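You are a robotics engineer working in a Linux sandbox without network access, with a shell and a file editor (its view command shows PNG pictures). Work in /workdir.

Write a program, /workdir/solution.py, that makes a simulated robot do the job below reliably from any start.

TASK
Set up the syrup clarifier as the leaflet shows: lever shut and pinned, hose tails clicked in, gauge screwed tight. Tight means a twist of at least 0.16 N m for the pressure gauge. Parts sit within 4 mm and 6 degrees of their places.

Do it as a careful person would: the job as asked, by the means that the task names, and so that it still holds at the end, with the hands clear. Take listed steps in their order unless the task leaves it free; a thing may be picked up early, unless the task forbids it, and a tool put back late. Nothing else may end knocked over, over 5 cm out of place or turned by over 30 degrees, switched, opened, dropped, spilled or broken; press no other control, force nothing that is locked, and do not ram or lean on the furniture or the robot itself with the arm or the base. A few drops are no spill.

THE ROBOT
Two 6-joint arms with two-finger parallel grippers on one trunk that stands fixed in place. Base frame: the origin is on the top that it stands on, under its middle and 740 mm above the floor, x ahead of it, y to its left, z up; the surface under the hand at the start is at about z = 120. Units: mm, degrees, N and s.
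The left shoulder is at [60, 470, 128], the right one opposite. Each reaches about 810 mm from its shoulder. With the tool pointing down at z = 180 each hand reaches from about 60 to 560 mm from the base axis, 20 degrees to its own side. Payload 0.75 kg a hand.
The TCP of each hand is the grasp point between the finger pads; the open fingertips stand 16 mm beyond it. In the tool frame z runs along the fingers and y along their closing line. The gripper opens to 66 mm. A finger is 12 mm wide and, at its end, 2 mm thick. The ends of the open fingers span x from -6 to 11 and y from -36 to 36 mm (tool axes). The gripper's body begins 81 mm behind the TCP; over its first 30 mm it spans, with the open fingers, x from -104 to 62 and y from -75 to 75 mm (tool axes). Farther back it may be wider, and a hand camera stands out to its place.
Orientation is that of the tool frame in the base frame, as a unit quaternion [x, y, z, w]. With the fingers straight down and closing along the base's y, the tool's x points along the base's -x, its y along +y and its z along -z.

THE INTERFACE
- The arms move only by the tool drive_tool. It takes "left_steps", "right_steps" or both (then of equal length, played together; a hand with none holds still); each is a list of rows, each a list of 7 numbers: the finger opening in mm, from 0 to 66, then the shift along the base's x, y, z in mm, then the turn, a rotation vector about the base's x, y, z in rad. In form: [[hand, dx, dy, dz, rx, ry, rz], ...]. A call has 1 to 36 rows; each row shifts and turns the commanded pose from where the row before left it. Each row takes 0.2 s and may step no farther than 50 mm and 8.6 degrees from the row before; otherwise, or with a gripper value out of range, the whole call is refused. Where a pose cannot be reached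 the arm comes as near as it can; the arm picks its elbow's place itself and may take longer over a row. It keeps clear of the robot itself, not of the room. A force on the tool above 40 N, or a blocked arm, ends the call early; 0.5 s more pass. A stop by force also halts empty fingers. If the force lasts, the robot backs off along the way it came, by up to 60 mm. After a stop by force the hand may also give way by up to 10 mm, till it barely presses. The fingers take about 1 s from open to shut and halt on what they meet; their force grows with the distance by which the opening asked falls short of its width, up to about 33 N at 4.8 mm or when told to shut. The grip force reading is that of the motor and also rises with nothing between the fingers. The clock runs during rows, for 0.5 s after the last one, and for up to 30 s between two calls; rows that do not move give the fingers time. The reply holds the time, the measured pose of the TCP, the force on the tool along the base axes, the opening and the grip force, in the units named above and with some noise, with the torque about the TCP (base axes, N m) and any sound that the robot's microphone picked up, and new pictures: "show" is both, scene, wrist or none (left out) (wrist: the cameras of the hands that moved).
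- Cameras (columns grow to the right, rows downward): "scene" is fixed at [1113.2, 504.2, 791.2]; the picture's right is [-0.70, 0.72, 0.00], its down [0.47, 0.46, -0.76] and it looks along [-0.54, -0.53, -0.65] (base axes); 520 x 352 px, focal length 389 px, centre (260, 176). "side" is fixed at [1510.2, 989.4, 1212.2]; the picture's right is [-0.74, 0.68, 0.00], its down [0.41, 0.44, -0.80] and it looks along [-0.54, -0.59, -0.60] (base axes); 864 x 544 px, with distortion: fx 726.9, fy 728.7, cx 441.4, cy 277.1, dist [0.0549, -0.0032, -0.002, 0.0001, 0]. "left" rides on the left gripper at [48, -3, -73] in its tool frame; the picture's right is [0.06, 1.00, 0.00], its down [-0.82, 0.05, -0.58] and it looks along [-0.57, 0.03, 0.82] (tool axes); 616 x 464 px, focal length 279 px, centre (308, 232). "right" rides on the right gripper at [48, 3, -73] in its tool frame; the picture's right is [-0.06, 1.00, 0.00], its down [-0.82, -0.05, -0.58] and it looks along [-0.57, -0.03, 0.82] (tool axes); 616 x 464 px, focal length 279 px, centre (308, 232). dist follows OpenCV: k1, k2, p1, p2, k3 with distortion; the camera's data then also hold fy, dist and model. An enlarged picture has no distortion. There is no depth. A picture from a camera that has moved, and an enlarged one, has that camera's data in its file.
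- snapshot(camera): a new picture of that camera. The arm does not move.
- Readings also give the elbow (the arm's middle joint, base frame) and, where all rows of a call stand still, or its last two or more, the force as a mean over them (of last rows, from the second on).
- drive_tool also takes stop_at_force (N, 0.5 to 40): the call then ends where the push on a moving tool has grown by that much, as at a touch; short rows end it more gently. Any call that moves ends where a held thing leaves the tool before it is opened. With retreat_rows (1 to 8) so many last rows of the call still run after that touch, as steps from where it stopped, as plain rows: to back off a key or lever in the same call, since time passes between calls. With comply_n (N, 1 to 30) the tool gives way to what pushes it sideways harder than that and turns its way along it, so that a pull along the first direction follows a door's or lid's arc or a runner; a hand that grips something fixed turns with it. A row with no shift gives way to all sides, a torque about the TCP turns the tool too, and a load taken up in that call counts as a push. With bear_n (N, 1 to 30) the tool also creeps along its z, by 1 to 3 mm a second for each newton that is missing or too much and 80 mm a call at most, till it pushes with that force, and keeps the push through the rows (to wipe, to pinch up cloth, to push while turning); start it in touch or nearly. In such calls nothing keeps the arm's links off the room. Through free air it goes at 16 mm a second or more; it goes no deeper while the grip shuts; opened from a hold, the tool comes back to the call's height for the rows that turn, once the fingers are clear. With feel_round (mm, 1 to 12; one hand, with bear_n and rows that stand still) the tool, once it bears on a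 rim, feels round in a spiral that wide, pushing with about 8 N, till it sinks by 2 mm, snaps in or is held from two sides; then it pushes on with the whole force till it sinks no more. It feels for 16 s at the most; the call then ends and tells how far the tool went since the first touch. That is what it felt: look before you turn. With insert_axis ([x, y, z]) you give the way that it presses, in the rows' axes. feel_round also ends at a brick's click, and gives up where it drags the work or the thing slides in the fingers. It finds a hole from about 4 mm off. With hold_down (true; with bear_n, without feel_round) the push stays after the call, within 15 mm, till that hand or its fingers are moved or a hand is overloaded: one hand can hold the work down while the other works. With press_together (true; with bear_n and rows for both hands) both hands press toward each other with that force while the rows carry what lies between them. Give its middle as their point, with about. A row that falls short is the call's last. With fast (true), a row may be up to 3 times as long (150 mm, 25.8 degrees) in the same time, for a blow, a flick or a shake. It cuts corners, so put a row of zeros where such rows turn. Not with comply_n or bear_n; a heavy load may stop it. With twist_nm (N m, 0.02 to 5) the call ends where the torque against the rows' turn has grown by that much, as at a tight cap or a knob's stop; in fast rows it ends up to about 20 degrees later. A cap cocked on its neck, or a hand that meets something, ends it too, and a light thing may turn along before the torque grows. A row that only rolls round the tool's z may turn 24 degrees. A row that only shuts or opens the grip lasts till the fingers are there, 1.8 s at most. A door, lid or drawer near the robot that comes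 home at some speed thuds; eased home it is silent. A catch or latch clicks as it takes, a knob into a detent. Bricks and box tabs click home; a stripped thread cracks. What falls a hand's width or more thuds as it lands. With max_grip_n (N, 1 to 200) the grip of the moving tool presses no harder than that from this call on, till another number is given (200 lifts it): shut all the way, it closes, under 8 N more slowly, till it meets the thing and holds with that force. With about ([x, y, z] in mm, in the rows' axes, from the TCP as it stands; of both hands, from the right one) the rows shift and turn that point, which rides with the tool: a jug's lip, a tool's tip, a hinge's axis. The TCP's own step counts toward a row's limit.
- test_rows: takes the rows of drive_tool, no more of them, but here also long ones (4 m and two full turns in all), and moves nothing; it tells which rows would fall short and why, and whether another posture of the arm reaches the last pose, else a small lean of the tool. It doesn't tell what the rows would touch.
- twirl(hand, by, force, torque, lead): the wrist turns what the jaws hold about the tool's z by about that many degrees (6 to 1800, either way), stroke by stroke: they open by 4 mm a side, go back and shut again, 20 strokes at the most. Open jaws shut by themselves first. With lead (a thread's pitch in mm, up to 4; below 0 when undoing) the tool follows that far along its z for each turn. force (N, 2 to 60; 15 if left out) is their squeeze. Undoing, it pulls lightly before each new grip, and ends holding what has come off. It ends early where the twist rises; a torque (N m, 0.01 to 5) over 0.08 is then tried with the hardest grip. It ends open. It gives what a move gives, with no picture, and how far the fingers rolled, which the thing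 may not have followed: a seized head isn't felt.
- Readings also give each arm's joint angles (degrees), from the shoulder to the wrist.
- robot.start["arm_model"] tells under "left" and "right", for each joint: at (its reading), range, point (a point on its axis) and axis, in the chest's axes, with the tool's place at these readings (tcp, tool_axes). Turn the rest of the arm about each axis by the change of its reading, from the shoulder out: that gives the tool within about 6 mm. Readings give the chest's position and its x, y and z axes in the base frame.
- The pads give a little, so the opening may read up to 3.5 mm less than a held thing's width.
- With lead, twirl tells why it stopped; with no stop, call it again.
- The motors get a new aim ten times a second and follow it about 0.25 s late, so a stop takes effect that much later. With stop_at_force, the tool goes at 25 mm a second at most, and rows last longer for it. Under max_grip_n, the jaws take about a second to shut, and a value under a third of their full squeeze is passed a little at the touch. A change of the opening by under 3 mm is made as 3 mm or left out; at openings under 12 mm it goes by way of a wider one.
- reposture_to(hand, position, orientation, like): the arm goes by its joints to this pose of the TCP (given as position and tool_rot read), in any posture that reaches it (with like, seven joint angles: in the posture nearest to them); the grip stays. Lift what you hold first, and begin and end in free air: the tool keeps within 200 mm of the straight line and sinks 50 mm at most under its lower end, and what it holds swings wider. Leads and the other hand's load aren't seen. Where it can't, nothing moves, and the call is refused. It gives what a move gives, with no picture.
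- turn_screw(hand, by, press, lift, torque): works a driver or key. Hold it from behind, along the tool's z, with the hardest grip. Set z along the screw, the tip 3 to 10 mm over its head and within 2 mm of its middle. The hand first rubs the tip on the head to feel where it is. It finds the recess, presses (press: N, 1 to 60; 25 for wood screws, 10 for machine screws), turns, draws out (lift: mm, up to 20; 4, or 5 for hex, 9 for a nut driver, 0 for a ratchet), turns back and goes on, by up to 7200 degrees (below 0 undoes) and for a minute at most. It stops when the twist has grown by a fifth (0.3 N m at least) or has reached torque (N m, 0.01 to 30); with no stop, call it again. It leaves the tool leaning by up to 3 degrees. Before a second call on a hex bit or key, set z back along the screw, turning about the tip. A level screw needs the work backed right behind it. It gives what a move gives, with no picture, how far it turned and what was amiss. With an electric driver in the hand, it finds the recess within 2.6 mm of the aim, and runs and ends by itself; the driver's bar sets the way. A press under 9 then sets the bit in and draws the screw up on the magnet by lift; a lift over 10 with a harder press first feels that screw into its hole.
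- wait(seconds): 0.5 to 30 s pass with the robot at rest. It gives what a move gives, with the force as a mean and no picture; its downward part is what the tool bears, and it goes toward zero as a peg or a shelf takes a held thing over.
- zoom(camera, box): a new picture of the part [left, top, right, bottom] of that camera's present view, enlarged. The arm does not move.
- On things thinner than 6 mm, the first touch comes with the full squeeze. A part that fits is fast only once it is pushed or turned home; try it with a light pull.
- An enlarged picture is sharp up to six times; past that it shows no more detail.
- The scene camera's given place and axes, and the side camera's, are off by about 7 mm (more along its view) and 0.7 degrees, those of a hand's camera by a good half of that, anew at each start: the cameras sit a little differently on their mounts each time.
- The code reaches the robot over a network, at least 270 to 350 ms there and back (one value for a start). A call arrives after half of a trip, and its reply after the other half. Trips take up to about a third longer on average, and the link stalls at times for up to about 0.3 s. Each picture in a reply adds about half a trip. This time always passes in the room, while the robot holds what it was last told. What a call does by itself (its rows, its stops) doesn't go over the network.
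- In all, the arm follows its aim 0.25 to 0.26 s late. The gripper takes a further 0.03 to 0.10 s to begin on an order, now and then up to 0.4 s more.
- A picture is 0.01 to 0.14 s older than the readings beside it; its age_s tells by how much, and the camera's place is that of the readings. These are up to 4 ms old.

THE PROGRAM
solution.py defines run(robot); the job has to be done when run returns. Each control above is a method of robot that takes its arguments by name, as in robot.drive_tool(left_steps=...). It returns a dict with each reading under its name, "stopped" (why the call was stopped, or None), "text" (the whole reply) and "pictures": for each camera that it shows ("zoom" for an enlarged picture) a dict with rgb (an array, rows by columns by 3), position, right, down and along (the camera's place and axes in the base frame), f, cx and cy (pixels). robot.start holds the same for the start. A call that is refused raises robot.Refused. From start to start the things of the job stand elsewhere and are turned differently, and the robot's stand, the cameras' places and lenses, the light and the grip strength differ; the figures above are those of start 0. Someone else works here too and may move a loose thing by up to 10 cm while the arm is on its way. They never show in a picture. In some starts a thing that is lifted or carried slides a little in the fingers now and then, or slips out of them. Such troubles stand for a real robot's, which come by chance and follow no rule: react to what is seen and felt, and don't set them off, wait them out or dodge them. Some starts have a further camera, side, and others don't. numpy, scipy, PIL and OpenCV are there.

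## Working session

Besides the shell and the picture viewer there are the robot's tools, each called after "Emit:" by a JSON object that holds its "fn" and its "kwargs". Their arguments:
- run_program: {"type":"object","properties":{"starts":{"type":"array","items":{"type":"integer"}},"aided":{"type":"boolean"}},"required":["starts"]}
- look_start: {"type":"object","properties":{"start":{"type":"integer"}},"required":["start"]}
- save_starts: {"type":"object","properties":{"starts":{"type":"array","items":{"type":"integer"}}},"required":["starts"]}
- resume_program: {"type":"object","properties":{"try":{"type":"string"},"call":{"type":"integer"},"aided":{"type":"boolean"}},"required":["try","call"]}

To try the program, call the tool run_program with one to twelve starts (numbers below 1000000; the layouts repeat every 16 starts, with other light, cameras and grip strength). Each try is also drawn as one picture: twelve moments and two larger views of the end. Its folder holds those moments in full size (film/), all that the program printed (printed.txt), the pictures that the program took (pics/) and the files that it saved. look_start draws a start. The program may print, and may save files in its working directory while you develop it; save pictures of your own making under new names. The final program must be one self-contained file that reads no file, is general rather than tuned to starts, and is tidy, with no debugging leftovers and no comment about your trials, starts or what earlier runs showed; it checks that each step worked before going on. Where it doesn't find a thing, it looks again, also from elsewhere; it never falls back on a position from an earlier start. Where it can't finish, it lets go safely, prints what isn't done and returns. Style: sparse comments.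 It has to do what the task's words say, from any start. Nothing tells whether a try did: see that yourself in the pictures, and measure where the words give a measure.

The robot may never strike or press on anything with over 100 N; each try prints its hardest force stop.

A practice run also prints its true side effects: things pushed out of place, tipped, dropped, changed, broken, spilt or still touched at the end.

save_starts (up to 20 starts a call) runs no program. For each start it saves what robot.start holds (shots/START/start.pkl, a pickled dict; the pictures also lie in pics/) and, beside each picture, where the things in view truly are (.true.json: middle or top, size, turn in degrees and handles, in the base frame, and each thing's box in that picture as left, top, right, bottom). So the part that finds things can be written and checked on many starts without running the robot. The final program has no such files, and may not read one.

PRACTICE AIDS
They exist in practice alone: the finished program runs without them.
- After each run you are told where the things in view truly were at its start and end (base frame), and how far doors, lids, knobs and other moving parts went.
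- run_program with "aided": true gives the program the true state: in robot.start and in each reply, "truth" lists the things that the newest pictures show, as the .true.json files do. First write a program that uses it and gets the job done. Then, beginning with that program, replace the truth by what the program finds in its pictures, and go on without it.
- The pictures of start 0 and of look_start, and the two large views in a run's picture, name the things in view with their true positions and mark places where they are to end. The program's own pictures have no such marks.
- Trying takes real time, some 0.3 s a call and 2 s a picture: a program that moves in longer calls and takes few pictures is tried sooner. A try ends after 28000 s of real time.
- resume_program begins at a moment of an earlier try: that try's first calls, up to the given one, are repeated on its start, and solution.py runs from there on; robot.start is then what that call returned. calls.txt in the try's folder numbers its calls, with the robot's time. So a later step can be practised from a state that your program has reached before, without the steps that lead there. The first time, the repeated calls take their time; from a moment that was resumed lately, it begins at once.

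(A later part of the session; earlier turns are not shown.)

```bash
cd /workdir; cat src/e_cell.py src/f_loose.py src/f_press.py
```

```text
# ---------------------------------------------------------------- the robot and what it knows of the table

REGIONS = {'press': (340, 720, -240, 200), 'rack': (340, 720, -540, -140), 'tray': (320, 740, 140, 540)}
UPRIGHT = [rz(yaw) for yaw in range(0, 360, 4)]
PARKED = {'left': at(300, 480, 290) @ leaning(0, 5), 'right': at(300, -450, 290) @ leaning(0, 5)}


class Cell:
    def __init__(self, robot):
        self.robot, self.readings = robot, dict(robot.start)
        self.calibration = Calibration(robot.start)
        self.scene = View('scene', robot.start['pictures']['scene'])
        self.left, self.right = Arm(self, 'left'), Arm(self, 'right')
        self.shapes, self.sounds = {}, []
        # Each part: its shape, what carries it (None for the table) and its pose there.
        self.parts = {'press': (PRESS, 'press', at()), 'rack': (RACK, 'rack', at()), 'tray': (TRAY, 'tray', at()),
                      'lever': (LEVER, 'press', at(*PIVOT) @ rz(LEVER_OPEN)), 'gauge': (GAUGE, 'tray', TRAY_SEATS['gauge'])}
        self.parts.update({c: (TAILS[c], 'tray', TRAY_SEATS[c]) for c in SOCKETS}, pan=(PAN, 'lost', at()), pin=(PIN, 'lost', at()))
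        self.parts.update({f'{kind} {i}': (PLATES[kind], 'rack', rack_slot(i)) for i, kind in enumerate(RACKED)})

    def call(self, tool, **arguments):
        reply = getattr(self.robot, tool)(**arguments)
        self.readings.update(reply)
        if reply.get('heard'):
            self.sounds.append(reply['heard'])
        for arm in (self.left, self.right):
            if reply.get('stopped'):
                arm.halt()
            if arm.load and arm.width < max(arm.held - 3.5, 0.5 * arm.held - 0.4):
                name, arm.load = arm.load, None
                self.put(name, 'lost')
                raise Trouble(f'the {name} has slipped out of the fingers')
        return reply

    def drive(self, ways, **options):
        """Plays joint waypoints for one arm or both. Gives why it was stopped, if it was."""
        rows = []
        for i in range(max(map(len, ways.values()))):
            steps = np.array([arm.step(way[min(i, len(way) - 1)]) for arm, way in ways.items()])
            parts = int(max(norm(steps[:, :3]).max() / 45, norm(steps[:, 3:]).max() / 0.14)) + 1
            rows += [steps / parts] * parts
        for first in range(0, len(rows), 36):
            steps = {arm.side + '_steps': [[arm.opening, *row[k].tolist()] for row in rows[first:first + 36]] for k, arm in enumerate(ways)}
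            stopped = self.call('drive_tool', **steps, **options)['stopped']
            if stopped:
                return stopped
        return None

    def grip(self, openings, **options):
        for arm, opening in openings.items():
            arm.opening = float(opening)
        self.call('drive_tool', **{arm.side + '_steps': [[arm.opening, 0, 0, 0, 0, 0, 0]] * 2 for arm in openings}, **options)

    def relax(self, *arms):
        """Takes the command back to where the arms are, so that they press on nothing."""
        ways = {arm: np.linspace(arm.aim + arm.trim, arm.joints, 4)[1:] for arm in arms}
        for arm in arms:
            arm.trim = np.zeros(6)
        self.drive(ways)

    def frame(self, name):
        if name in SHOULDERS:
            return getattr(self, name).pose
        return at() if name in (None, 'lost') else flat(*self.calibration[name])

    def where(self, name):
        _, carrier, T = self.parts[name]
        return self.frame(carrier) @ T

    def put(self, name, carrier, T=None):
        T = self.where(name) if T is None else T
        self.parts[name] = (self.parts[name][0], carrier, inv(self.frame(carrier)) @ T)

    def hand(self, width):
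        key = 2 * round(width / 2)
        if key not in self.shapes:
            self.shapes[key] = hand_shape(key)
        return self.shapes[key]

    def whole(self, carrier):
        """One shape for a large thing with all that it carries."""
        on = [(shape, T) for shape, c, T in self.parts.values() if c == carrier]
        key = (carrier, b''.join(T.tobytes() for _, T in on))
        if key not in self.shapes:
            self.shapes[key] = Shape([p for shape, T in on for p in moved(T, shape.pieces)])
        return self.shapes[key]

    def things(self, *but):
        return [(shape, self.where(name)) for name, (shape, carrier, _) in self.parts.items()
                if name not in but and carrier not in (*but, 'lost')]

    def obstacles(self, arm, *but):
        other = self.right if arm is self.left else self.left
        return self.things(arm.side, *but) + [(self.hand(other.width), other.pose)]

    def room(self, arm, T, obstacles, width=None, limit=25.0):
        gap = clearance(self.hand(arm.opening if width is None else width), T, obstacles, limit)
        for shape, carrier, U in self.parts.values():
            if carrier == arm.side:
                gap = clearance(shape, T @ U, obstacles, gap)
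        q = inverse(arm.side, T)
        gap = clearance(UPPER_ARM_SHAPE, upper_arm(arm.side, q), obstacles, gap)
        return clearance(FOREARM_SHAPE, forearm(arm.side, q), obstacles, gap)

    # -------- moving

    def travel(self, arm, T, opening=None):
        """Goes to the pose by the lowest way that keeps clear of everything."""
        obstacles, start, goal = self.obstacles(arm), arm.aim, inverse(arm.side, T)
        arm.opening = arm.opening if opening is None else float(opening)
        up = np.array([0, -1.0, 0, 0, 0, 0])
        ends = [self.room(arm, forward(arm.side, q), obstacles, limit=40) for q in (start, goal)]
        best = (-np.inf, None)
        for a, b in sorted(itertools.product((0, 6, 13, 22), repeat=2), key=sum):
            way = arm.sweep([start] + [q + k * up for q, k in ((start, a), (goal, b)) if k] + [goal])
            spare = np.inf
            for i, q in enumerate(way):
                wanted = min(30, ends[0] + 4 * i - 1, ends[1] + 4 * (len(way) - 2 - i) - 1)
                spare = min(spare, self.room(arm, forward(arm.side, q), obstacles, limit=30) - wanted)
                if spare < best[0]:
                    break
            if spare > best[0]:
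                best = spare, way
            if spare >= 0:
                break
        arm.trim = np.zeros(6)
        stopped = self.drive({arm: best[1]})
        if stopped:
            raise Trouble(f'the {arm.side} arm was stopped on its way: {stopped}')
        trace('   travel', arm.side, arm.adrift, arm.pose[:3, 3] - T[:3, 3])
        if arm.adrift or norm(arm.pose[:3, 3] - T[:3, 3]) > 8:
            arm.anchor()
            trace('   anchored', arm.pose[:3, 3] - T[:3, 3])

    def park(self, arm):
        if norm(untwist(inv(arm.pose) @ PARKED[arm.side])) > 40:
            self.travel(arm, PARKED[arm.side])

    # -------- looking

    def picture(self, camera, target=None, radius=None):
        """A new view, enlarged to a ball of that radius round the target if one is given."""
        arm = getattr(self, camera) if camera in SHOULDERS else None
        zoom = 1
        if target is not None:
            view = self.scene if arm is None else View(camera, self.robot.start['pictures'][camera])
            view.pose = self.calibration.camera(view, self.calibration.x) if arm is None else self.eye(arm, arm.pose)
            zoom = min(6.0, view.size[1] * norm(target - view.pose[:3, 3]) / view.f / (2 * radius))
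        if zoom > 1.2:
            half = view.size / zoom / 2
            u = np.clip(view.project(target), half, view.size - half)
            view = View(camera, self.call('zoom', camera=camera, box=np.r_[u - half, u + half].tolist())['pictures']['zoom'])
        else:
            view = View(camera, self.call('snapshot', camera=camera)['pictures'][camera])
        view.pose = self.calibration.camera(view, self.calibration.x)
        view.hands = [(self.hand(a.width), a.pose) for a in (self.left, self.right) if a is not arm]
        if arm:
            view.hands.append((Shape(self.hand(arm.width).pieces[5:], 20), self.calibration.tool(view, self.calibration.x)))
        return view

    def eye(self, arm, T):
        return T @ self.calibration.mounts[arm.side] @ twist(self.calibration[arm.side + ' camera'])

    def replace(self, view):
        """Brings a view's pose up to date with the calibration."""
        view.pose = self.calibration.camera(view, self.calibration.x)
        if view.camera in SHOULDERS:
            view.hands[-1] = (view.hands[-1][0], self.calibration.tool(view, self.calibration.x))
        return view

    def observe(self, view, name):
        """Finds a large thing near its known place, and learns from that. Gives whether it was there."""
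        shape, T, others = self.whole(name), self.frame(name), self.things(name)
        spread = 4 * self.calibration.spread(self.replace(view), name)
        doubt = np.sqrt(spread.diagonal()[:3].max()) * view.f / norm(T[:3, 3] - view.pose[:3, 3])
        for wide in (True,) if doubt > 6 else (False, True):
            wider = spread + spread_of(4, 4, 0, 0, 0, 1.5) * wide
            starts = align(shape, T, view, wider, others, int(np.clip(2 * doubt, 28, 75))) if wide else [T]
            U, information, share = best_fit(shape, starts, [view], wider, others)
            U, information, share = fit(shape, U, [view], wider, others) if wide else (U, information, share)
            trace('observe', name, view.camera, wide, doubt, share, untwist(inv(T) @ U))
            if share > (0.55 if wide else 0.6) and self.calibration.update(view, name, inv(view.pose) @ U, information):
                self.replace(view)
                return True
        return False

    def find(self, name):
        """Looks for a large thing all over its part of the table."""
        x0, x1, y0, y1 = REGIONS[name]
        view = self.picture('scene', np.array([(x0 + x1) / 2, (y0 + y1) / 2, 60]), 250)
        for score, T in search(self.whole(name), view, REGIONS[name], UPRIGHT, count=2):
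            self.calibration.loosen(name, 6, 3, T)
            trace('find', name, score, self.calibration[name])
            if self.observe(view, name):
                return True
        return False

    def look(self, camera, name):
        """Checks on a large thing that was touched, or may have been moved."""
        view = self.picture(camera)
        for _ in range(3):
            before = self.calibration[name].copy()
            self.calibration.loosen(name, 2, 1)
            if not self.observe(view, name):
                self.relocate(name)
            elif norm((self.calibration[name] - before) * (1, 1, 2)) < 1.5:
                break
        return view

    def relocate(self, name):
        """Finds a large thing again that may have moved."""
        self.calibration.loosen(name, 4, 2)
        middle = apply(self.frame(name), self.whole(name).middle)
        if not (self.observe(self.picture('scene', middle, 190), name) or self.find(name)):
            raise Trouble(f'the {name} is not to be seen')

    def outlooks(self, arm, target, distance, tilts=(10, 25, 40, 55), turns=(-40, -20, 0, 20, 40), rolls=(0, 70, -70, 150, -150),
                 above=13):
        """Tool poses from which the hand's camera has the target so many degrees above its middle."""
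        for tilt, aside, roll in itertools.product(tilts, turns, rolls):
            T = leaning(arm.radial(target) + aside, tilt, roll)
            T = at(*(target - apply(self.eye(arm, T), rx(above)[:3, 2] * distance))) @ T
            if strain(arm.side, T) < 1:
                yield T

    def watch(self, arm, points, distance, direction, avoid=(), gap=25, above=16, unlike=()):
        """Brings the hand's camera to where it sees the points, as nearly along the direction as it can, unlike earlier views."""
        points, direction = np.array(points, float), np.array(direction, float) / norm(direction)
        target, obstacles = points.mean(0), self.obstacles(arm) + list(avoid)
        poses = list(self.outlooks(arm, target, distance, range(-10, 61, 10), range(-75, 76, 15), (0, 50, -50), above))

        def merit(T):
            eye = self.eye(arm, T)[:3, 3]
            alike = sum(max(0, 0.55 - norm(eye - view.pose[:3, 3]) / distance) for view in unlike)
            return (target - eye) @ direction / distance - 4 * alike - 0.1 * strain(arm.side, T) - 0.0003 * abs(inverse(arm.side, T)[5])

        def hidden(T):
            eye = self.eye(arm, T)[:3, 3]
            return np.mean(np.any([s.hides(apply(inv(U), eye), apply(inv(U), points), 0) for s, U in obstacles], 0))

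        fair = (T for T in sorted(poses, key=merit, reverse=True) if self.room(arm, T, obstacles, limit=gap) >= gap)
        options = list(itertools.islice(fair, 12))
        if not options:
            raise Trouble(f'the {arm.side} hand finds no place to look from')
        self.travel(arm, max(options, key=lambda T: merit(T) - hidden(T)), None if arm.load else 66)

    def refit(self, name, views, spread, wide=False, radii=(8, 6, 4, 3, 2.5)):
        """Finds a part near its known pose. Gives the share of its edges that were met."""
        shape, T, others = self.parts[name][0], self.where(name), self.things(name)
        starts = [T] + (align(shape, T, views[0], spread, others) if wide else [])
        U, _, share = best_fit(shape, starts, views, spread, others, radii)
        trace('refit', name, share, untwist(inv(T) @ U))
        if share > 0.4:
            self.put(name, self.parts[name][1], U)
        return share

    def study(self, arm, name, target, count, taken):
        """Looks at a large thing from postures unlike those taken so far."""
        obstacles = self.obstacles(arm)
        poses = [T for T in self.outlooks(arm, target, 250) if self.room(arm, T, obstacles, limit=50) >= 45]
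        views = []
        for _ in range(count):
            if not poses:
                break
            novelty = lambda T: min(norm((inverse(arm.side, T) - q) * (2, 2, 1, 1, 1, 0.4)) for q in taken)
            first = lambda T: -abs(inverse(arm.side, T)[5]) - 30 * strain(arm.side, T)
            T = max(poses, key=novelty if taken else first)
            taken.append(inverse(arm.side, T))
            self.travel(arm, T)
            view = self.picture(arm.side)
            if self.observe(view, name):
                views.append(view)
        return views

    def find_fingers(self, arm):
        view = self.picture(arm.side)
        view.hands = []
        shape, T = finger_ends(arm.width), self.calibration.tool(view, self.calibration.x)
        spread = self.calibration.spread(view, 'fingers')
        T, information, share = best_fit(shape, align(shape, T, view, spread, (), 55), [view], spread)
        trace('fingers', share, untwist(inv(arm.pose) @ T))
        return share > 0.4 and self.calibration.update(view, 'fingers', inv(view.pose) @ T, information * 0.1)

    def survey(self):
        for arm in (self.left, self.right):
            high = at(z=max(0, 330 - arm.pose[2, 3])) @ arm.pose
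            self.drive({arm: arm.sweep([arm.aim, inverse(arm.side, high), inverse(arm.side, PARKED[arm.side])])})
< truncated lines 288-315 >
...2) + 1,) * 2)
    scores = []
    for z in heights:
        total, count = 0, 0
        grid = np.stack([*np.meshgrid(xs[::2], ys[::2], indexing='ij'), np.full((len(xs[::2]), len(ys[::2])), z)], -1)
        for view in views:
            image = view.level(z, xs, ys)
            if colour == 'black':
                patch = np.minimum(cv2.morphologyEx(np.log(image[..., 1] + 10), cv2.MORPH_BLACKHAT, disc(2 * size)), 0.7) / 0.7
                patch *= np.clip((150 - image.max(-1)) / 60, 0, 1)
            else:
                patch = colour_score(image, colour)
            patch = cv2.GaussianBlur(cv2.morphologyEx(patch, cv2.MORPH_OPEN, disc(0.6 * size)), (0, 0), 0.25 * size / cell)
            shown = view.shows(grid.reshape(-1, 3), others).reshape(grid.shape[:2]).astype(np.float32)
            shown = cv2.resize(shown, None, fx=2, fy=2)[:len(xs), :len(ys)]
            total, count = total + shown * np.sqrt(patch), count + shown
        scores.append(total / np.maximum(count + 0.3, 2.3))
    scores, found = np.array(scores), []
    while len(found) < 3 and scores.max() > 0.3:
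        k, i, j = np.unravel_index(scores.argmax(), scores.shape)
        found.append((scores.max(), np.array([xs[i], ys[j], heights[k]])))
        scores[:, np.hypot(xs[:, None] - xs[i], ys - ys[j]) < 1.5 * size] = 0
    return found


def scan(shape, poses, views, others, span, count):
    """Slides each pose through a cube, rates it by the edges in all views, and fits the best. Gives a pose and its share of edges."""
    grid = np.mgrid[-span:span + 0.1:1.25, -span:span + 0.1:1.25, -span:span + 0.1:1.25].reshape(3, -1).T
    middle, layers = np.mean([apply(T, shape.middle) for T in poses], 0), []
    grid = grid[grid[:, 2] + middle[2] > -5]
    for view in views:
        shifts = np.round(view.project(middle + grid) - view.project(middle)).astype(int)
        reach = min(np.abs(shifts).max(), 90)
        layers.append((view, [np.pad(e, reach + 80) for e in edge_scores(view.image)], reach, np.clip(shifts + reach, 0, 2 * reach)))
    found = []
    for T in poses:
        total = np.where(grid[:, 2] + apply(T, shape.skin)[:, 2].min() > -3, 0.0, -9.0)
        for view, maps, reach, shifts in layers:
            _, u, normal = view.outline(shape, T)
            k = some(len(u), 160)
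            corners = zip(u[k].round().astype(int) + 80, direction_bin(normal[k, 0], normal[k, 1]))
            if len(k) > 12:
                total += sum(maps[b][y:y + 2 * reach + 1, x:x + 2 * reach + 1] for (x, y), b in corners)[shifts[:, 1], shifts[:, 0]] / len(k)
        found.append((total.max(), at(*grid[total.argmax()]) @ T))
    resting = (T for _, T in sorted(found, key=lambda f: -f[0]) if -5 < clearance(shape, T, others, 9) < 8)
    fits = [fit(shape, T, views, spread_of(2, 2, 2, 5, 5, 5), others, (6, 5, 4, 3, 2.5)) for T in itertools.islice(resting, count)]
    shown = lambda T: sum(len(v.outline(shape, T, others)[0]) for v in views) / (1 + sum(len(shape.visible(apply(inv(T), v.pose[:3, 3]))) for v in views))
    return max(((T, share * min(1, shown(T) + 0.25)) for T, _, share in fits), key=lambda f: f[1], default=(poses[0], 0.0))


def head_of(shape):
    """The colour, middle and size of a small part's coloured body."""
    piece = [p for p in shape.pieces if p.colour][-1]
    corners = np.r_[piece.low, piece.high]
    return piece.colour, corners.mean(0), np.ptp(corners, axis=0).max()


def guess_small(cell, name, views):
    colour, middle, size = head_of(cell.parts[name][0])
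    found = blobs(views, colour, LOOSE_REGION, (9, 20, 33, 48), cell.things(name), size, 2.0)
    trace('blobs', name, *found)
    return [at(*point - middle) for _, point in found]


def resolve_small(cell, name, T, views):
    shape = cell.parts[name][0]
    middle = head_of(shape)[1]
    turns = [rz(yaw) for yaw in range(0, 180, 15)] + [rz(yaw) @ ry(tilt) for yaw in range(0, 360, 8) for tilt in (70, 80, 90, 100, 110)]
    return scan(shape, [at(*apply(T, middle)) @ U @ at(*-middle) for U in turns], views, cell.things(name), 28, 10)


def guess_pan(cell, name, views):
    others = cell.things(name) + [(Shape([box(-90, 138, -95, 70, 0, 60)], 10), cell.frame('press'))]
    stances = [rz(yaw) @ U for yaw in range(0, 360, 7) for U in (at(), at(z=11), at(z=9) @ ry(14), at(z=9) @ ry(-14))]
    starts = [T for view in views for _, T in search(PAN, view, LOOSE_REGION, stances, 3.0, 6) if clearance(PAN, T, others, 0) > -9]
    found = []
    for T, _, share in sorted((fit(PAN, T, views, spread_of(4, 4, 4, 5, 10, 4), cell.things(name)) for T in starts), key=lambda f: -f[2]):
        if share > 0.3 and all(norm(T[:3, 3] - U[:3, 3]) > 20 for U in found):
            found.append(T)
            trace('pan guess', share, T[:3, 3])
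    return found[:3]


def resolve_pan(cell, name, T, views):
    turns = itertools.product((-4, -2, 0, 2, 4, 176, 178, 180, 182, 184), (-8, -4, 0, 4, 8), (-18, -12, -6, 0, 6, 12, 18))
    others = cell.things(name)
    T, _ = scan(PAN, [at(*T[:3, 3]) @ rz(yaw_of(T) + a) @ rx(b) @ ry(c) for a, b, c in turns], views, others, 15, 8)
    ends = [fit(PAN, T @ rz(a), views, spread_of(2, 2, 2, 2, 3, 2), others) for a in (0, 180)]
    tabs = [fit(PAN_TAB, U, views, spread_of(1, 1, 1, 1, 1, 0.3), others + [(PAN, U)], (5, 3, 2.5))[2] for U, _, _ in ends]
    trace('  tabs', tabs, [e[2] for e in ends])
    T, _, share = ends[int(np.argmax(tabs))]
    return T, share * (max(tabs) > 0.3)


def two_views(cell, target, distance, aside, radius=None):
    views = []
    for a in (-aside, aside):
        direction = rz(cell.left.radial(target) + a)[:3, 0] * 0.6 - (0, 0, 1)
        cell.watch(cell.left, [target], distance, direction, gap=40, unlike=views)
        views.append(cell.picture('left', target if radius else None, radius))
    return views


def seek(cell, name):
    """Finds a loose part: where it was last, else all over the table."""
    shape, carrier, _ = cell.parts[name]
    guess, resolve = (guess_pan, resolve_pan) if name == 'pan' else (guess_small, resolve_small)

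    def guesses():
        if carrier != 'lost':
            yield last
        for x in (-50, -190, 90):
            cell.park(cell.left)
            middle = apply(cell.frame('tray'), (x, 0, 20))
            yield from guess(cell, name, [cell.picture('scene', middle, 220)] + two_views(cell, middle, 260, 30))

    last = cell.where(name)
    cell.put(name, 'lost')
    for T in guesses():
        views = two_views(cell, apply(T, shape.middle), 200, 50, 110)
        if clearance(shape, at(z=20) @ T, [(TRAY, at(z=20) @ cell.frame('tray'))], 20) < 15:
            for view in views:
                cell.observe(view, 'tray')
            views = [cell.replace(view) for view in views]
        for U in itertools.chain([T], (U for _ in range(name != 'pan') for U in guess(cell, name, views)[:2])):
            U, share = resolve(cell, name, U, views)
            trace('seek', name, share, apply(U, shape.middle), yaw_of(U), tilt_of(U))
            shot(f'seek{name}{cell.robot.n}', views[1], [(shape, U)], 1)
            if share > 0.47:
                return cell.put(name, None, U)
    raise Trouble(f'the {name} is not to be found')


# ---------------------------------------------------------------- bringing the press within reach

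OUTLINES = {'press': [(-95, -100), (143, -100), (165, 40), (143, 75), (-95, 75)], 'rack': rectangle(-150, 150, -78.5, 78.5),
            'tray': rectangle(-146, 45.4, -111, 111), 'leaflet': rectangle(-210, 210, -96.5, 96.5)}


def outline_of(name, T):
    return np.array(OUTLINES[name]) @ T[:2, :2].T + T[:2, 3]


def gaps(outline, others, places):
    """The least gap, seen from above, between the other convex outlines and this one at each place."""
    least = np.inf
    for other in others:
        sides = np.r_[np.roll(outline, 1, 0) - outline, other - np.roll(other, 1, 0)]
        axes = sides[:, ::-1] * (-1, 1) / norm(sides)[:, None]
        least = np.minimum(least, ((other @ axes.T).min(0) - (outline @ axes.T).max(0) - places @ axes.T).max(-1))
    return least


def press_at(x, y, yaw):
    return flat(x, y, yaw) @ inv(at(*PRESS_MIDDLE))


def place_of(T):
    return np.r_[apply(T, PRESS_MIDDLE)[:2], yaw_of(T)]


# Points of the press with the distance from a shoulder up to which the work there is easy, and a weight.
REACH_FOR_STACK = [('left', (200, -175), 545, 1), ('right', (70, 164), 490, 1.2), ('right', (174, 40), 675, 1),
                   ('left', PORT, 660, 0.5), ('right', PORT, 540, 0.3)]
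STACK_YAWS = range(100, 131, 3)
REACH_FOR_PLUGS = [('left', PORT, 640, 1), ('right', PORT, 525, 1), ('left', SOCKETS['red'], 640, 1)]
PLUG_YAWS = range(70, 131, 3)

# Where the press can be pinched: the point, the direction of the closing line and the thickness.
HANDLES = [*(((x, y, 103), 90, 7.4) for x in (24, 52, 80, 116) for y in (-58, 58)),
           *(((x, 0, 120), 90, 33) for x in (-74, -54)), *(((-16, y, 125), 0, 32) for y in (-56, -34, 34, 56)),
           ((138.5, 42, 110), 0, 7.5), ((138.5, -64, 113), 0, 7.5), ((118.3, -36, 126), 0, 48)]


def neighbours(cell):
    return [outline_of(name, cell.where(name)) for name in ('rack', 'tray', 'leaflet')]


def awkwardness(needs, places, yaw):
    return sum(weight * np.maximum(0, norm(places + apply(press_at(0, 0, yaw), (*point, 0))[:2] - SHOULDERS[side][:2]) - easy) ** 2
               for side, point, easy, weight in needs)


def best_place(cell, needs, yaws):
    now, others = place_of(cell.frame('press')), neighbours(cell)
    places = np.mgrid[370:600:3, -130:100:3].reshape(2, -1).T
    options = []
    for yaw in yaws:
        tight = np.maximum(0, 10 - gaps(outline_of('press', press_at(0, 0, yaw)), others, places))
        cost = awkwardness(needs, places, yaw) + 30 * tight ** 2 + 1.5 * norm(places - now[:2]) + 2 * abs(wrap(yaw - now[2]))
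        options.append((cost.min(), *places[cost.argmin()], yaw))
    return np.array(min(options)[1:], float)


def press_way(cell, goal):
    """Places (x, y, yaw) some 8 mm apart that lead the press to the goal, clear of its neighbours."""
    start, others, scale = place_of(cell.frame('press')), neighbours(cell), np.array([1, 1, 2.1])
    goal = np.r_[goal[:2], start[2] + wrap(goal[2] - start[2])]
    count = int(norm((goal - start) * scale) / 16) + 3

    def faults(x):
        way = np.vstack([start, x.reshape(-1, 3), goal])
        room = np.array([[gaps(outline_of('press', press_at(0, 0, p[2])), [o], p[:2]) for o in others] for p in way[1:-1]])
        return np.r_[(np.diff(way, axis=0) * scale).ravel(), 2 * np.maximum(0, 10 - room).ravel(), 0.5 * np.maximum(0, way[:, 0] - 550)]

    way = np.vstack([start, least_squares(faults, np.linspace(start, goal, count)[1:-1].ravel(), diff_step=1e-3, max_nfev=25).x.reshape(-1, 3), goal])
    length = np.r_[0, np.cumsum(norm(np.diff(way, axis=0) * scale))]
    marks = np.linspace(0, length[-1], int(length[-1] / 8) + 2)
    return np.stack([np.interp(marks, length, way[:, j]) for j in range(3)], 1)


def choose_handles(cell, way):
    """A hold for each hand, far apart, that lasts as far along the way as can be. Gives them and that length."""
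    poses, press = [press_at(*p) for p in way[::2]], [(cell.whole('press'), at(z=0))]
    around, options = cell.things('press'), {}
    for arm in (cell.left, cell.right):
        options[arm] = []
        for (point, closing, thick), tilt, cant, roll in itertools.product(HANDLES, range(-60, 61, 15), (0, -18, 18), (0, 180)):
            G = at(*point) @ leaning(closing + 90, tilt) @ rx(cant) @ rz(roll)
            strains = list(itertools.takewhile(lambda s: s < 0.9, (strain(arm.side, P @ G) for P in poses)))
            if strains and strain(arm.side, poses[0] @ G @ at(z=-40)) < 1 and min(
                    clearance(cell.hand(thick + 16), G @ at(z=z), press) for z in (0, -20)) > 2:
                clear = lambda k: cell.room(arm, poses[k] @ G, around, thick + 16) > 10
                last = len(list(itertools.takewhile(clear, range(len(strains)))))
                if last > 1 or last == len(poses):
                    options[arm].append((G, thick, last, np.mean(strains[:last]) + abs(cant) / 12))

    def merit(pair):
        (A, _, last_a, strain_a), (B, _, last_b, strain_b) = pair
        apart = norm(A[:2, 3] - B[:2, 3])
        return min(last_a, last_b, 9) + min(apart, 200) / 12 + min(0, apart - 135) / 5 - 1.5 * (strain_a + strain_b)

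    for a, b in sorted(itertools.product(*options.values()), key=merit, reverse=True):
        if min(clearance(cell.hand(a[1] + 16), a[0] @ at(z=z), [(cell.hand(b[1] + 16), b[0] @ at(z=z))]) for z in (0, -40)) > 15:
            return {cell.left: a[:2], cell.right: b[:2]}, min(len(way), 2 * min(a[2], b[2]))
    raise Trouble('the hands find no hold on the press')


def drag(cell, holds, way):
    """Both hands take some of the press's weight and slide it along the way."""
    for arm, (G, thick) in holds.items():
        cell.travel(arm, cell.frame('press') @ G @ at(z=-40), thick + 16)
    cell.drive({arm: arm.line(cell.frame('press') @ G) for arm, (G, _) in holds.items()})
    cell.grip({arm: 0 for arm in holds})
    trace('held', [(arm.width, thick) for arm, (_, thick) in holds.items()])
    held = {arm: inv(cell.frame('press')) @ arm.pose for arm in holds}

    def felt():
        (a, b), (c, d) = [G[:3, 3] for G in held.values()], [arm.pose[:3, 3] for arm in held]
        return flat(*(c + d)[:2] / 2, bearing(d - c) - bearing(b - a)) @ at(*-(a + b)[:2] / 2)

    if all(arm.width > thick - 4.5 for arm, (_, thick) in holds.items()):
        for places in [way[:1], *np.array_split(way[1:], len(way) // 3 + 1), way[-1:], way[-1:]]:
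            ways = {arm: [inverse(arm.side, at(z=9) @ press_at(*p) @ G) for p in places for _ in range(2)] for arm, G in held.items()}
            stopped = cell.drive(ways) if len(places) else None
            trace('drag', places[-1:], place_of(felt()), *[np.r_[arm.force, arm.aim[0] - arm.joints[0], arm.trim[0], arm.width] for arm in held])
            if stopped:
                break
            for arm in held:
                lag = arm.aim[0] - arm.joints[0]
                arm.trim[0] = np.clip(arm.trim[0] + 1.5 * lag, -4.5 - lag, 4.5 - lag)
    cell.relax(*holds)
    cell.calibration.loosen('press', 3, 2, felt())
    cell.grip({arm: thick + 16 for arm, (_, thick) in holds.items()})
    cell.drive({arm: arm.line(arm.pose @ at(z=-45)) for arm in holds})


def bring_press(cell, needs, yaws):
    goal = best_place(cell, needs, yaws)
    for _ in range(8):
        off = place_of(cell.frame('press')) - goal
        trace('press off', goal, off)
        if norm(off[:2]) < 12 and abs(wrap(off[2])) < 4.5:
            return
        way = press_way(cell, goal)
        holds, length = choose_handles(cell, way)
        drag(cell, holds, way[:length])
        for arm in holds:
            cell.park(arm)
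        cell.relocate('press')
```

```bash
cd /workdir; tail -n 24 src/e_cell.py; head -n 14 src/f_loose.py; cat src/g_handling.py src/g_pan.py
```

```text
    def survey(self):
        for arm in (self.left, self.right):
            high = at(z=max(0, 330 - arm.pose[2, 3])) @ arm.pose
            self.drive({arm: arm.sweep([arm.aim, inverse(arm.side, high), inverse(arm.side, PARKED[arm.side])])})
            arm.anchor()
            self.find_fingers(arm)
        for name in REGIONS:
            if not self.find(name):
                raise Trouble(f'the {name} is not to be seen')
        view = self.picture('scene', np.array([260, 20, 110.0]), 360)
        stances = [rz(yaw) for yaw in range(50, 132, 2)]
        self.parts['leaflet'] = (LEAFLET, None, search(LEAFLET, view, (120, 360, -220, 240), stances, cell=3)[0][1])
        for arm, name, middle in ((self.right, 'rack', (0, 0, 90)), (self.left, 'tray', (-40, 0, 20))):
            taken = []
            self.study(arm, name, apply(self.frame(name), middle), 4, taken)
            self.study(arm, 'press', apply(self.frame('press'), (24, -12, 90)), 3, taken)
            self.park(arm)
        spread, others = spread_of(15, 15, 1, 0.3, 0.3, 2), self.things('leaflet')
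        T, _, share = best_fit(LEAFLET, align(LEAFLET, self.where('leaflet'), self.replace(view), spread, others), [view], spread, others)
        trace('leaflet', share, untwist(T))
        self.put('leaflet', None, T)


# ---------------------------------------------------------------- finding loose parts

LOOSE_REGION = (330, 720, -140, 560)


def blobs(views, colour, region, heights, others, size, cell):
    """Places where all views that should show it have a patch of the colour and about this size, best first."""
    xs, ys = np.arange(*region[:2], cell), np.arange(*region[2:], cell)
    disc = lambda mm: cv2.getStructuringElement(cv2.MORPH_ELLIPSE, (2 * int(mm / cell / 2) + 1,) * 2)
    scores = []
    for z in heights:
        total, count = 0, 0
        grid = np.stack([*np.meshgrid(xs[::2], ys[::2], indexing='ij'), np.full((len(xs[::2]), len(ys[::2])), z)], -1)
        for view in views:
# ---------------------------------------------------------------- taking and letting go

LOOSE_SPREAD = spread_of(2, 2, 2, 2.5, 2.5, 2.5)


def plans(cell, arm, name, grips, routes, opening, gap):
    """The grips (cost, tool pose on the part) that the arm can carry along one of their routes (cost, poses of the part), easiest first."""
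    X, obstacles, options = cell.where(name), cell.obstacles(arm, name), []
    for i, (cost, G) in enumerate(grips):
        here = max(strain(arm.side, T) for T in (X @ G, X @ G @ at(z=-40), at(z=30) @ X @ G))
        for extra, route in routes(G) if here < 1 else ():
            there = max(strain(arm.side, Y @ G) for Y in route)
            if there < 1:
                options.append((cost + extra + 0.6 * here + there, i, G, route))
    free, cramped = lambda poses: all(cell.room(arm, T, obstacles, opening, gap) >= gap for T in poses), set()
    for cost, i, G, route in sorted(options, key=lambda o: o[0]):
        if i in cramped or not free(X @ G @ at(z=z) for z in (0, -20, -40)):
            cramped.add(i)
        elif free([Y @ G for Y in route[::-1]] + [route[-1] @ G @ at(z=-25)]):
            trace('plan', name, cost, 'tilts', 180 - tilt_of(X @ G), 180 - tilt_of(route[-1] @ G), 'grip', G[:3, 3], G[:3, 2], 'to', route[-1][:3, 3])
            yield G, route


def plan(cell, arm, name, grips, routes, opening, gap=1.5):
    return next(plans(cell, arm, name, grips, routes, opening, gap), None)


def expect(cell, name, views, spread):
    """Makes sure that a part is about where it should be, and takes its pose from the views."""
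    if cell.refit(name, views, spread) < 0.5 and cell.refit(name, views, 3 * spread, wide=True) < 0.4:
        shot(f'missing{name}{cell.robot.n}', views[0], cell.things(), 1)
        if cell.parts[name][1] not in SHOULDERS:
            cell.put(name, None)
        raise Trouble(f'the {name} is not where it should be')


def approach(cell, arm, name, G, opening):
    """Goes to the part, looks at it once more and brings the open fingers to it."""
    carrier, T = cell.parts[name][1], cell.where(name) @ G @ at(z=-45)
    cell.travel(arm, T, next((w for w in (66, 50) if cell.room(arm, T, cell.obstacles(arm), w) > 8), opening))
    view = cell.look(arm.side, carrier) if carrier else cell.picture(arm.side)
    expect(cell, name, [view], spread_of(1.5, 1.5, 0.3, 0.5, 0.5, 0.5) if carrier else LOOSE_SPREAD)
    shot(f'take{name}{cell.robot.n}', view, cell.things(), 1)
    T = cell.where(name) @ G
    arm.grip(opening)
    for goal, step in ((T @ at(z=-22), 7), (T, 5)):
        arm.move(goal, step)
        arm.settle(goal, within=1.2, tries=2)
    return T


def take(cell, arm, name, G, thick, spare=10):
    """Shuts on the part and lifts it a little."""
    T = approach(cell, arm, name, G, thick + spare)
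    arm.grip(0)
    trace('take', name, arm.width, thick, untwist(inv(T) @ arm.pose))
    if not thick - 4 < arm.width < thick + 5:
        let_go(cell, arm, thick + spare)
        raise Trouble(f'the fingers missed the {name}')
    off = untwist(inv(arm.pose) @ T) * (1, 0, 1, 0, 1, 0)
    cell.put(name, arm.side, arm.pose @ twist(off) @ inv(G))
    arm.load, arm.held = name, arm.width
    arm.move(at(z=32) @ forward(arm.side, arm.aim), 5)


def tool_for(cell, name, X):
    """The tool's pose that has the part in the hand at X."""
    return X @ inv(cell.parts[name][2])


def lower(cell, arm, poses, stride):
    """Lowers the held part through the poses in short calls, or till it touches. Gives how far above the last it is then."""
    way = []
    for X in poses:
        way += arm.line(tool_for(cell, arm.load, X), stride / 3, forward(arm.side, way[-1]) if way else None)
    lags = [0, 0]
    for i in range(0, len(way), 3):
        stopped = cell.drive({arm: way[i:i + 3]})
        lags.append(arm.pose[2, 3] - forward(arm.side, arm.aim)[2, 3])
        trace('     lower', cell.where(arm.load)[:3, 3] - X[:3, 3], lags[-1], arm.force)
        if stopped or lags[-1] > 9 or (i and lags[-1] > 4 and lags[-1] - lags[-2] > 0.5 * stride):
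            break
    return cell.where(arm.load)[2, 3] - X[2, 3]


def let_go(cell, arm, opening, carrier=None, X=None, back=45):
    if arm.load:
        cell.put(arm.load, carrier, X)
        arm.load = None
    arm.grip(opening)
    arm.trim = np.zeros(6)
    arm.move(arm.pose @ at(z=-back), 10)


def resting_places(cell, name, stances):
    """Routes that set the part down on the free table beyond the tray; the stances are as seen from the left shoulder."""
    shape, routes = cell.parts[name][0], []
    others = [(other, at(z=30) @ T) for other, T in cell.things(name)]
    for x, y, U in itertools.product((95, 140, 185), range(-90, 151, 40), stances):
        point = apply(cell.frame('tray'), (x, y, 0))
        Y = at(*point) @ rz(cell.left.radial(point)) @ U
        if x + shape.radius < 240 and clearance(shape, at(z=30) @ Y, others, 30) > 22:
            routes.append([at(z=45) @ Y, Y])
    return routes


def set_aside(cell, name, grips, routes, thick, spare=10):
    """Moves a part with the left hand by one of the routes. Gives whether there was a grip for that."""
    arm = cell.left
    found = plan(cell, arm, name, grips, lambda G: routes, thick + spare, 0.5)
    if found:
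        G, (above, Y) = found
        take(cell, arm, name, G, thick, spare)
        expect(cell, name, [cell.picture('left')], LOOSE_SPREAD)
        cell.travel(arm, tool_for(cell, name, above))
        expect(cell, name, [cell.picture('left')], LOOSE_SPREAD)
        arm.move(tool_for(cell, name, at(z=10) @ Y), 7)
        lower(cell, arm, [at(z=-1) @ Y], 3)
        let_go(cell, arm, thick + 12, None, Y)
    return bool(found)


# ---------------------------------------------------------------- the drip pan

TAB_GRIPS = [(abs(tilt - 35) / 200 + roll / 900, at(0, -76.7, 27) @ leaning(azimuth, tilt, roll) @ at(z=-8))
             for azimuth in (0, 180) for tilt in range(0, 66, 5) for roll in (0, 180)]
WALL_GRIPS = [(0.6 + abs(y + 10) / 100 + tilt / 200 + roll / 900,
               at(x, y, 3.5 + 8.5 * np.sin(np.radians(tilt)) * (0.2 if roll else 1)) @ leaning(azimuth, tilt, roll) @ at(z=-16))
              for x in (-32.7, 32.7) for y in (-45, -10, 25) for azimuth in (-90, 90) for tilt in range(0, 51, 10) for roll in (0, 180)]


def pan_at(cell, x, y, z, yaw=0):
    """The pan's pose with the middle of its nose at this point of the press."""
    return cell.frame('press') @ at(x, y, z) @ rz(yaw) @ at(y=-75.4)


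def pan_routes(cell):
    return [((10 - end) / 60 + yaw / 300 + (down + 45) / 50,
             [pan_at(cell, 42, -92, 125, yaw), pan_at(cell, 42, -92, 22, yaw), pan_at(cell, 39, down, 15), pan_at(cell, 37, end, 5.2)])
            for yaw in (15, 30, 45) for down in (-45, -30) for end in (10, 0, -10, -20)]


def pan_places(cell):
    """Routes that lay the pan out of the press's way, turned so that the left hand can take its tab from the side, best first."""
    wanted = [G @ at(z=z) for _, G in TAB_GRIPS if -0.84 < G[0, 2] < -0.7 and G[2, 0] < 0 for z in (0, -45)]
    routes = resting_places(cell, 'pan', [rz(yaw) for yaw in range(135, 226, 15)])
    return sorted(((max(strain('left', route[-1] @ G) for G in wanted), route) for route in routes), key=lambda r: r[0])[:25]


def stage_pan(cell):
    seek(cell, 'pan')
    if not set_aside(cell, 'pan', TAB_GRIPS + WALL_GRIPS, pan_places(cell), 2):
        raise Trouble('the left hand finds no grip on the pan')


def lay_pan(cell):
    """Sets the pan down with its nose in the guide."""
    arm = cell.left
    routes = pan_routes(cell)
    found = plan(cell, arm, 'pan', TAB_GRIPS, lambda G: routes, 12)
    if not found:
        stage_pan(cell)
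        raise Trouble('the pan lay out of reach')
    G, route = found
    above, outside, inside, end = [inv(cell.frame('press')) @ Y for Y in route]
    take(cell, arm, 'pan', G, 2.6)
    expect(cell, 'pan', [cell.picture('left')], LOOSE_SPREAD)
    cell.travel(arm, tool_for(cell, 'pan', cell.frame('press') @ above))
    for Y in (outside, inside):
        expect(cell, 'pan', [cell.look('left', 'press')], LOOSE_SPREAD)
        if arm.move(tool_for(cell, 'pan', cell.frame('press') @ Y), 7):
            raise Trouble('the pan caught on its way in')
    arm.settle(tool_for(cell, 'pan', cell.frame('press') @ inside), apply(cell.parts['pan'][2], (0, 75, 0)))
    short = lower(cell, arm, [at(z=-9) @ cell.frame('press') @ inside], 4)
    arm.move(tool_for(cell, 'pan', cell.frame('press') @ at(z=min(short, 3) + 0.5) @ end), 4)
    let_go(cell, arm, 12, 'press')


def see_pan(cell):
    """The pan's pose against its place in the press."""
    P = cell.frame('press')
    cell.watch(cell.left, apply(cell.where('pan'), [(0, -77, 30), (0, -40, 10)]), 220, P[:3, :3] @ (-0.5, 0.5, -1))
    view = cell.look('left', 'press')
    expect(cell, 'pan', [view], spread_of(2, 3, 1, 2, 1, 2))
    shot(f'seepan{cell.robot.n}', view, cell.things(), 1)
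    X = inv(cell.frame('press') @ PAN_HOME) @ cell.where('pan')
    trace('pan at', untwist(X))
    return X


def choose_push(cell, y):
    """A finger's stance behind the tab and the opening that let it push the pan farthest from y. Gives them and that end."""
    arm, home, obstacles, options = cell.left, cell.frame('press') @ PAN_HOME, cell.obstacles(cell.left, 'pan'), []
    for azimuth, tilt, roll in itertools.product(range(150, 211, 10), range(20, 71, 10), (0, 20, -20, 40, -45, -90)):
        for opening in (0, 66) if roll > -45 else (0,):
            G = at(0, -78, 18) @ leaning(azimuth, tilt, roll) @ at(-3.5, opening / 2, -16)
            if strain('left', home @ at(y=y - 18) @ G) < 1:
                back = next(d for d in itertools.count() if clearance(cell.hand(opening), at(y=-d, z=200) @ G, [(PAN, at(z=200))], 1) > 0)
                G = at(y=0.5 - back) @ G
                options.append((max(strain('left', home @ at(y=v) @ G) for v in (0, y - 12)) + back / 30, G, opening))
    for end in np.arange(0, y + 1, -12):
        for cost, G, opening in sorted(options, key=lambda o: o[0]):
            if cost < 1.5 and all(cell.room(arm, home @ at(y=v) @ G, obstacles, opening, 5) > 4 for v in (end + 2, (end + y) / 2, y - 12)):
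                trace('push', G[:3, 3], G[:3, 2], cost, opening, end)
                return G, opening, end
    raise Trouble('the left hand finds no room to push the pan')


def push_pan(cell, y):
    """A finger pushes the tab toward the back stop."""
    arm, home = cell.left, cell.frame('press') @ PAN_HOME
    G, opening, end = choose_push(cell, y)
    start = home @ at(y=y - 12) @ G
    cell.travel(arm, start @ at(z=-45), opening)
    arm.move(start, 8)
    arm.settle(start, within=1.5, tries=2)
    arm.move(home @ at(y=end + 1) @ G, 4)
    arm.trim = arm.trim + arm.lead(4 * home[:3, 1])
    cell.drive({arm: [arm.aim] * 2})
    trace('pushed', apply(inv(home), arm.pose[:3, 3]) - G[:3, 3])
    cell.put('pan', 'press', home @ at(y=min(0, apply(inv(home), arm.pose[:3, 3])[1] - G[1, 3])))
    arm.trim = np.zeros(6)
    arm.move(home @ at(y=end - 14) @ G, 7)
    arm.move(home @ at(y=end - 14) @ G @ at(z=-45), 10)


def slide_pan(cell):
    if cell.parts['pan'][1] != 'press':
        seek(cell, 'pan')
        lay_pan(cell)
    for _ in range(5):
        X = see_pan(cell)
        if X[1, 3] > -2 and tilt_of(X) < 3:
            return
        push_pan(cell, X[1, 3])
    raise Trouble('the pan does not go home')
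```

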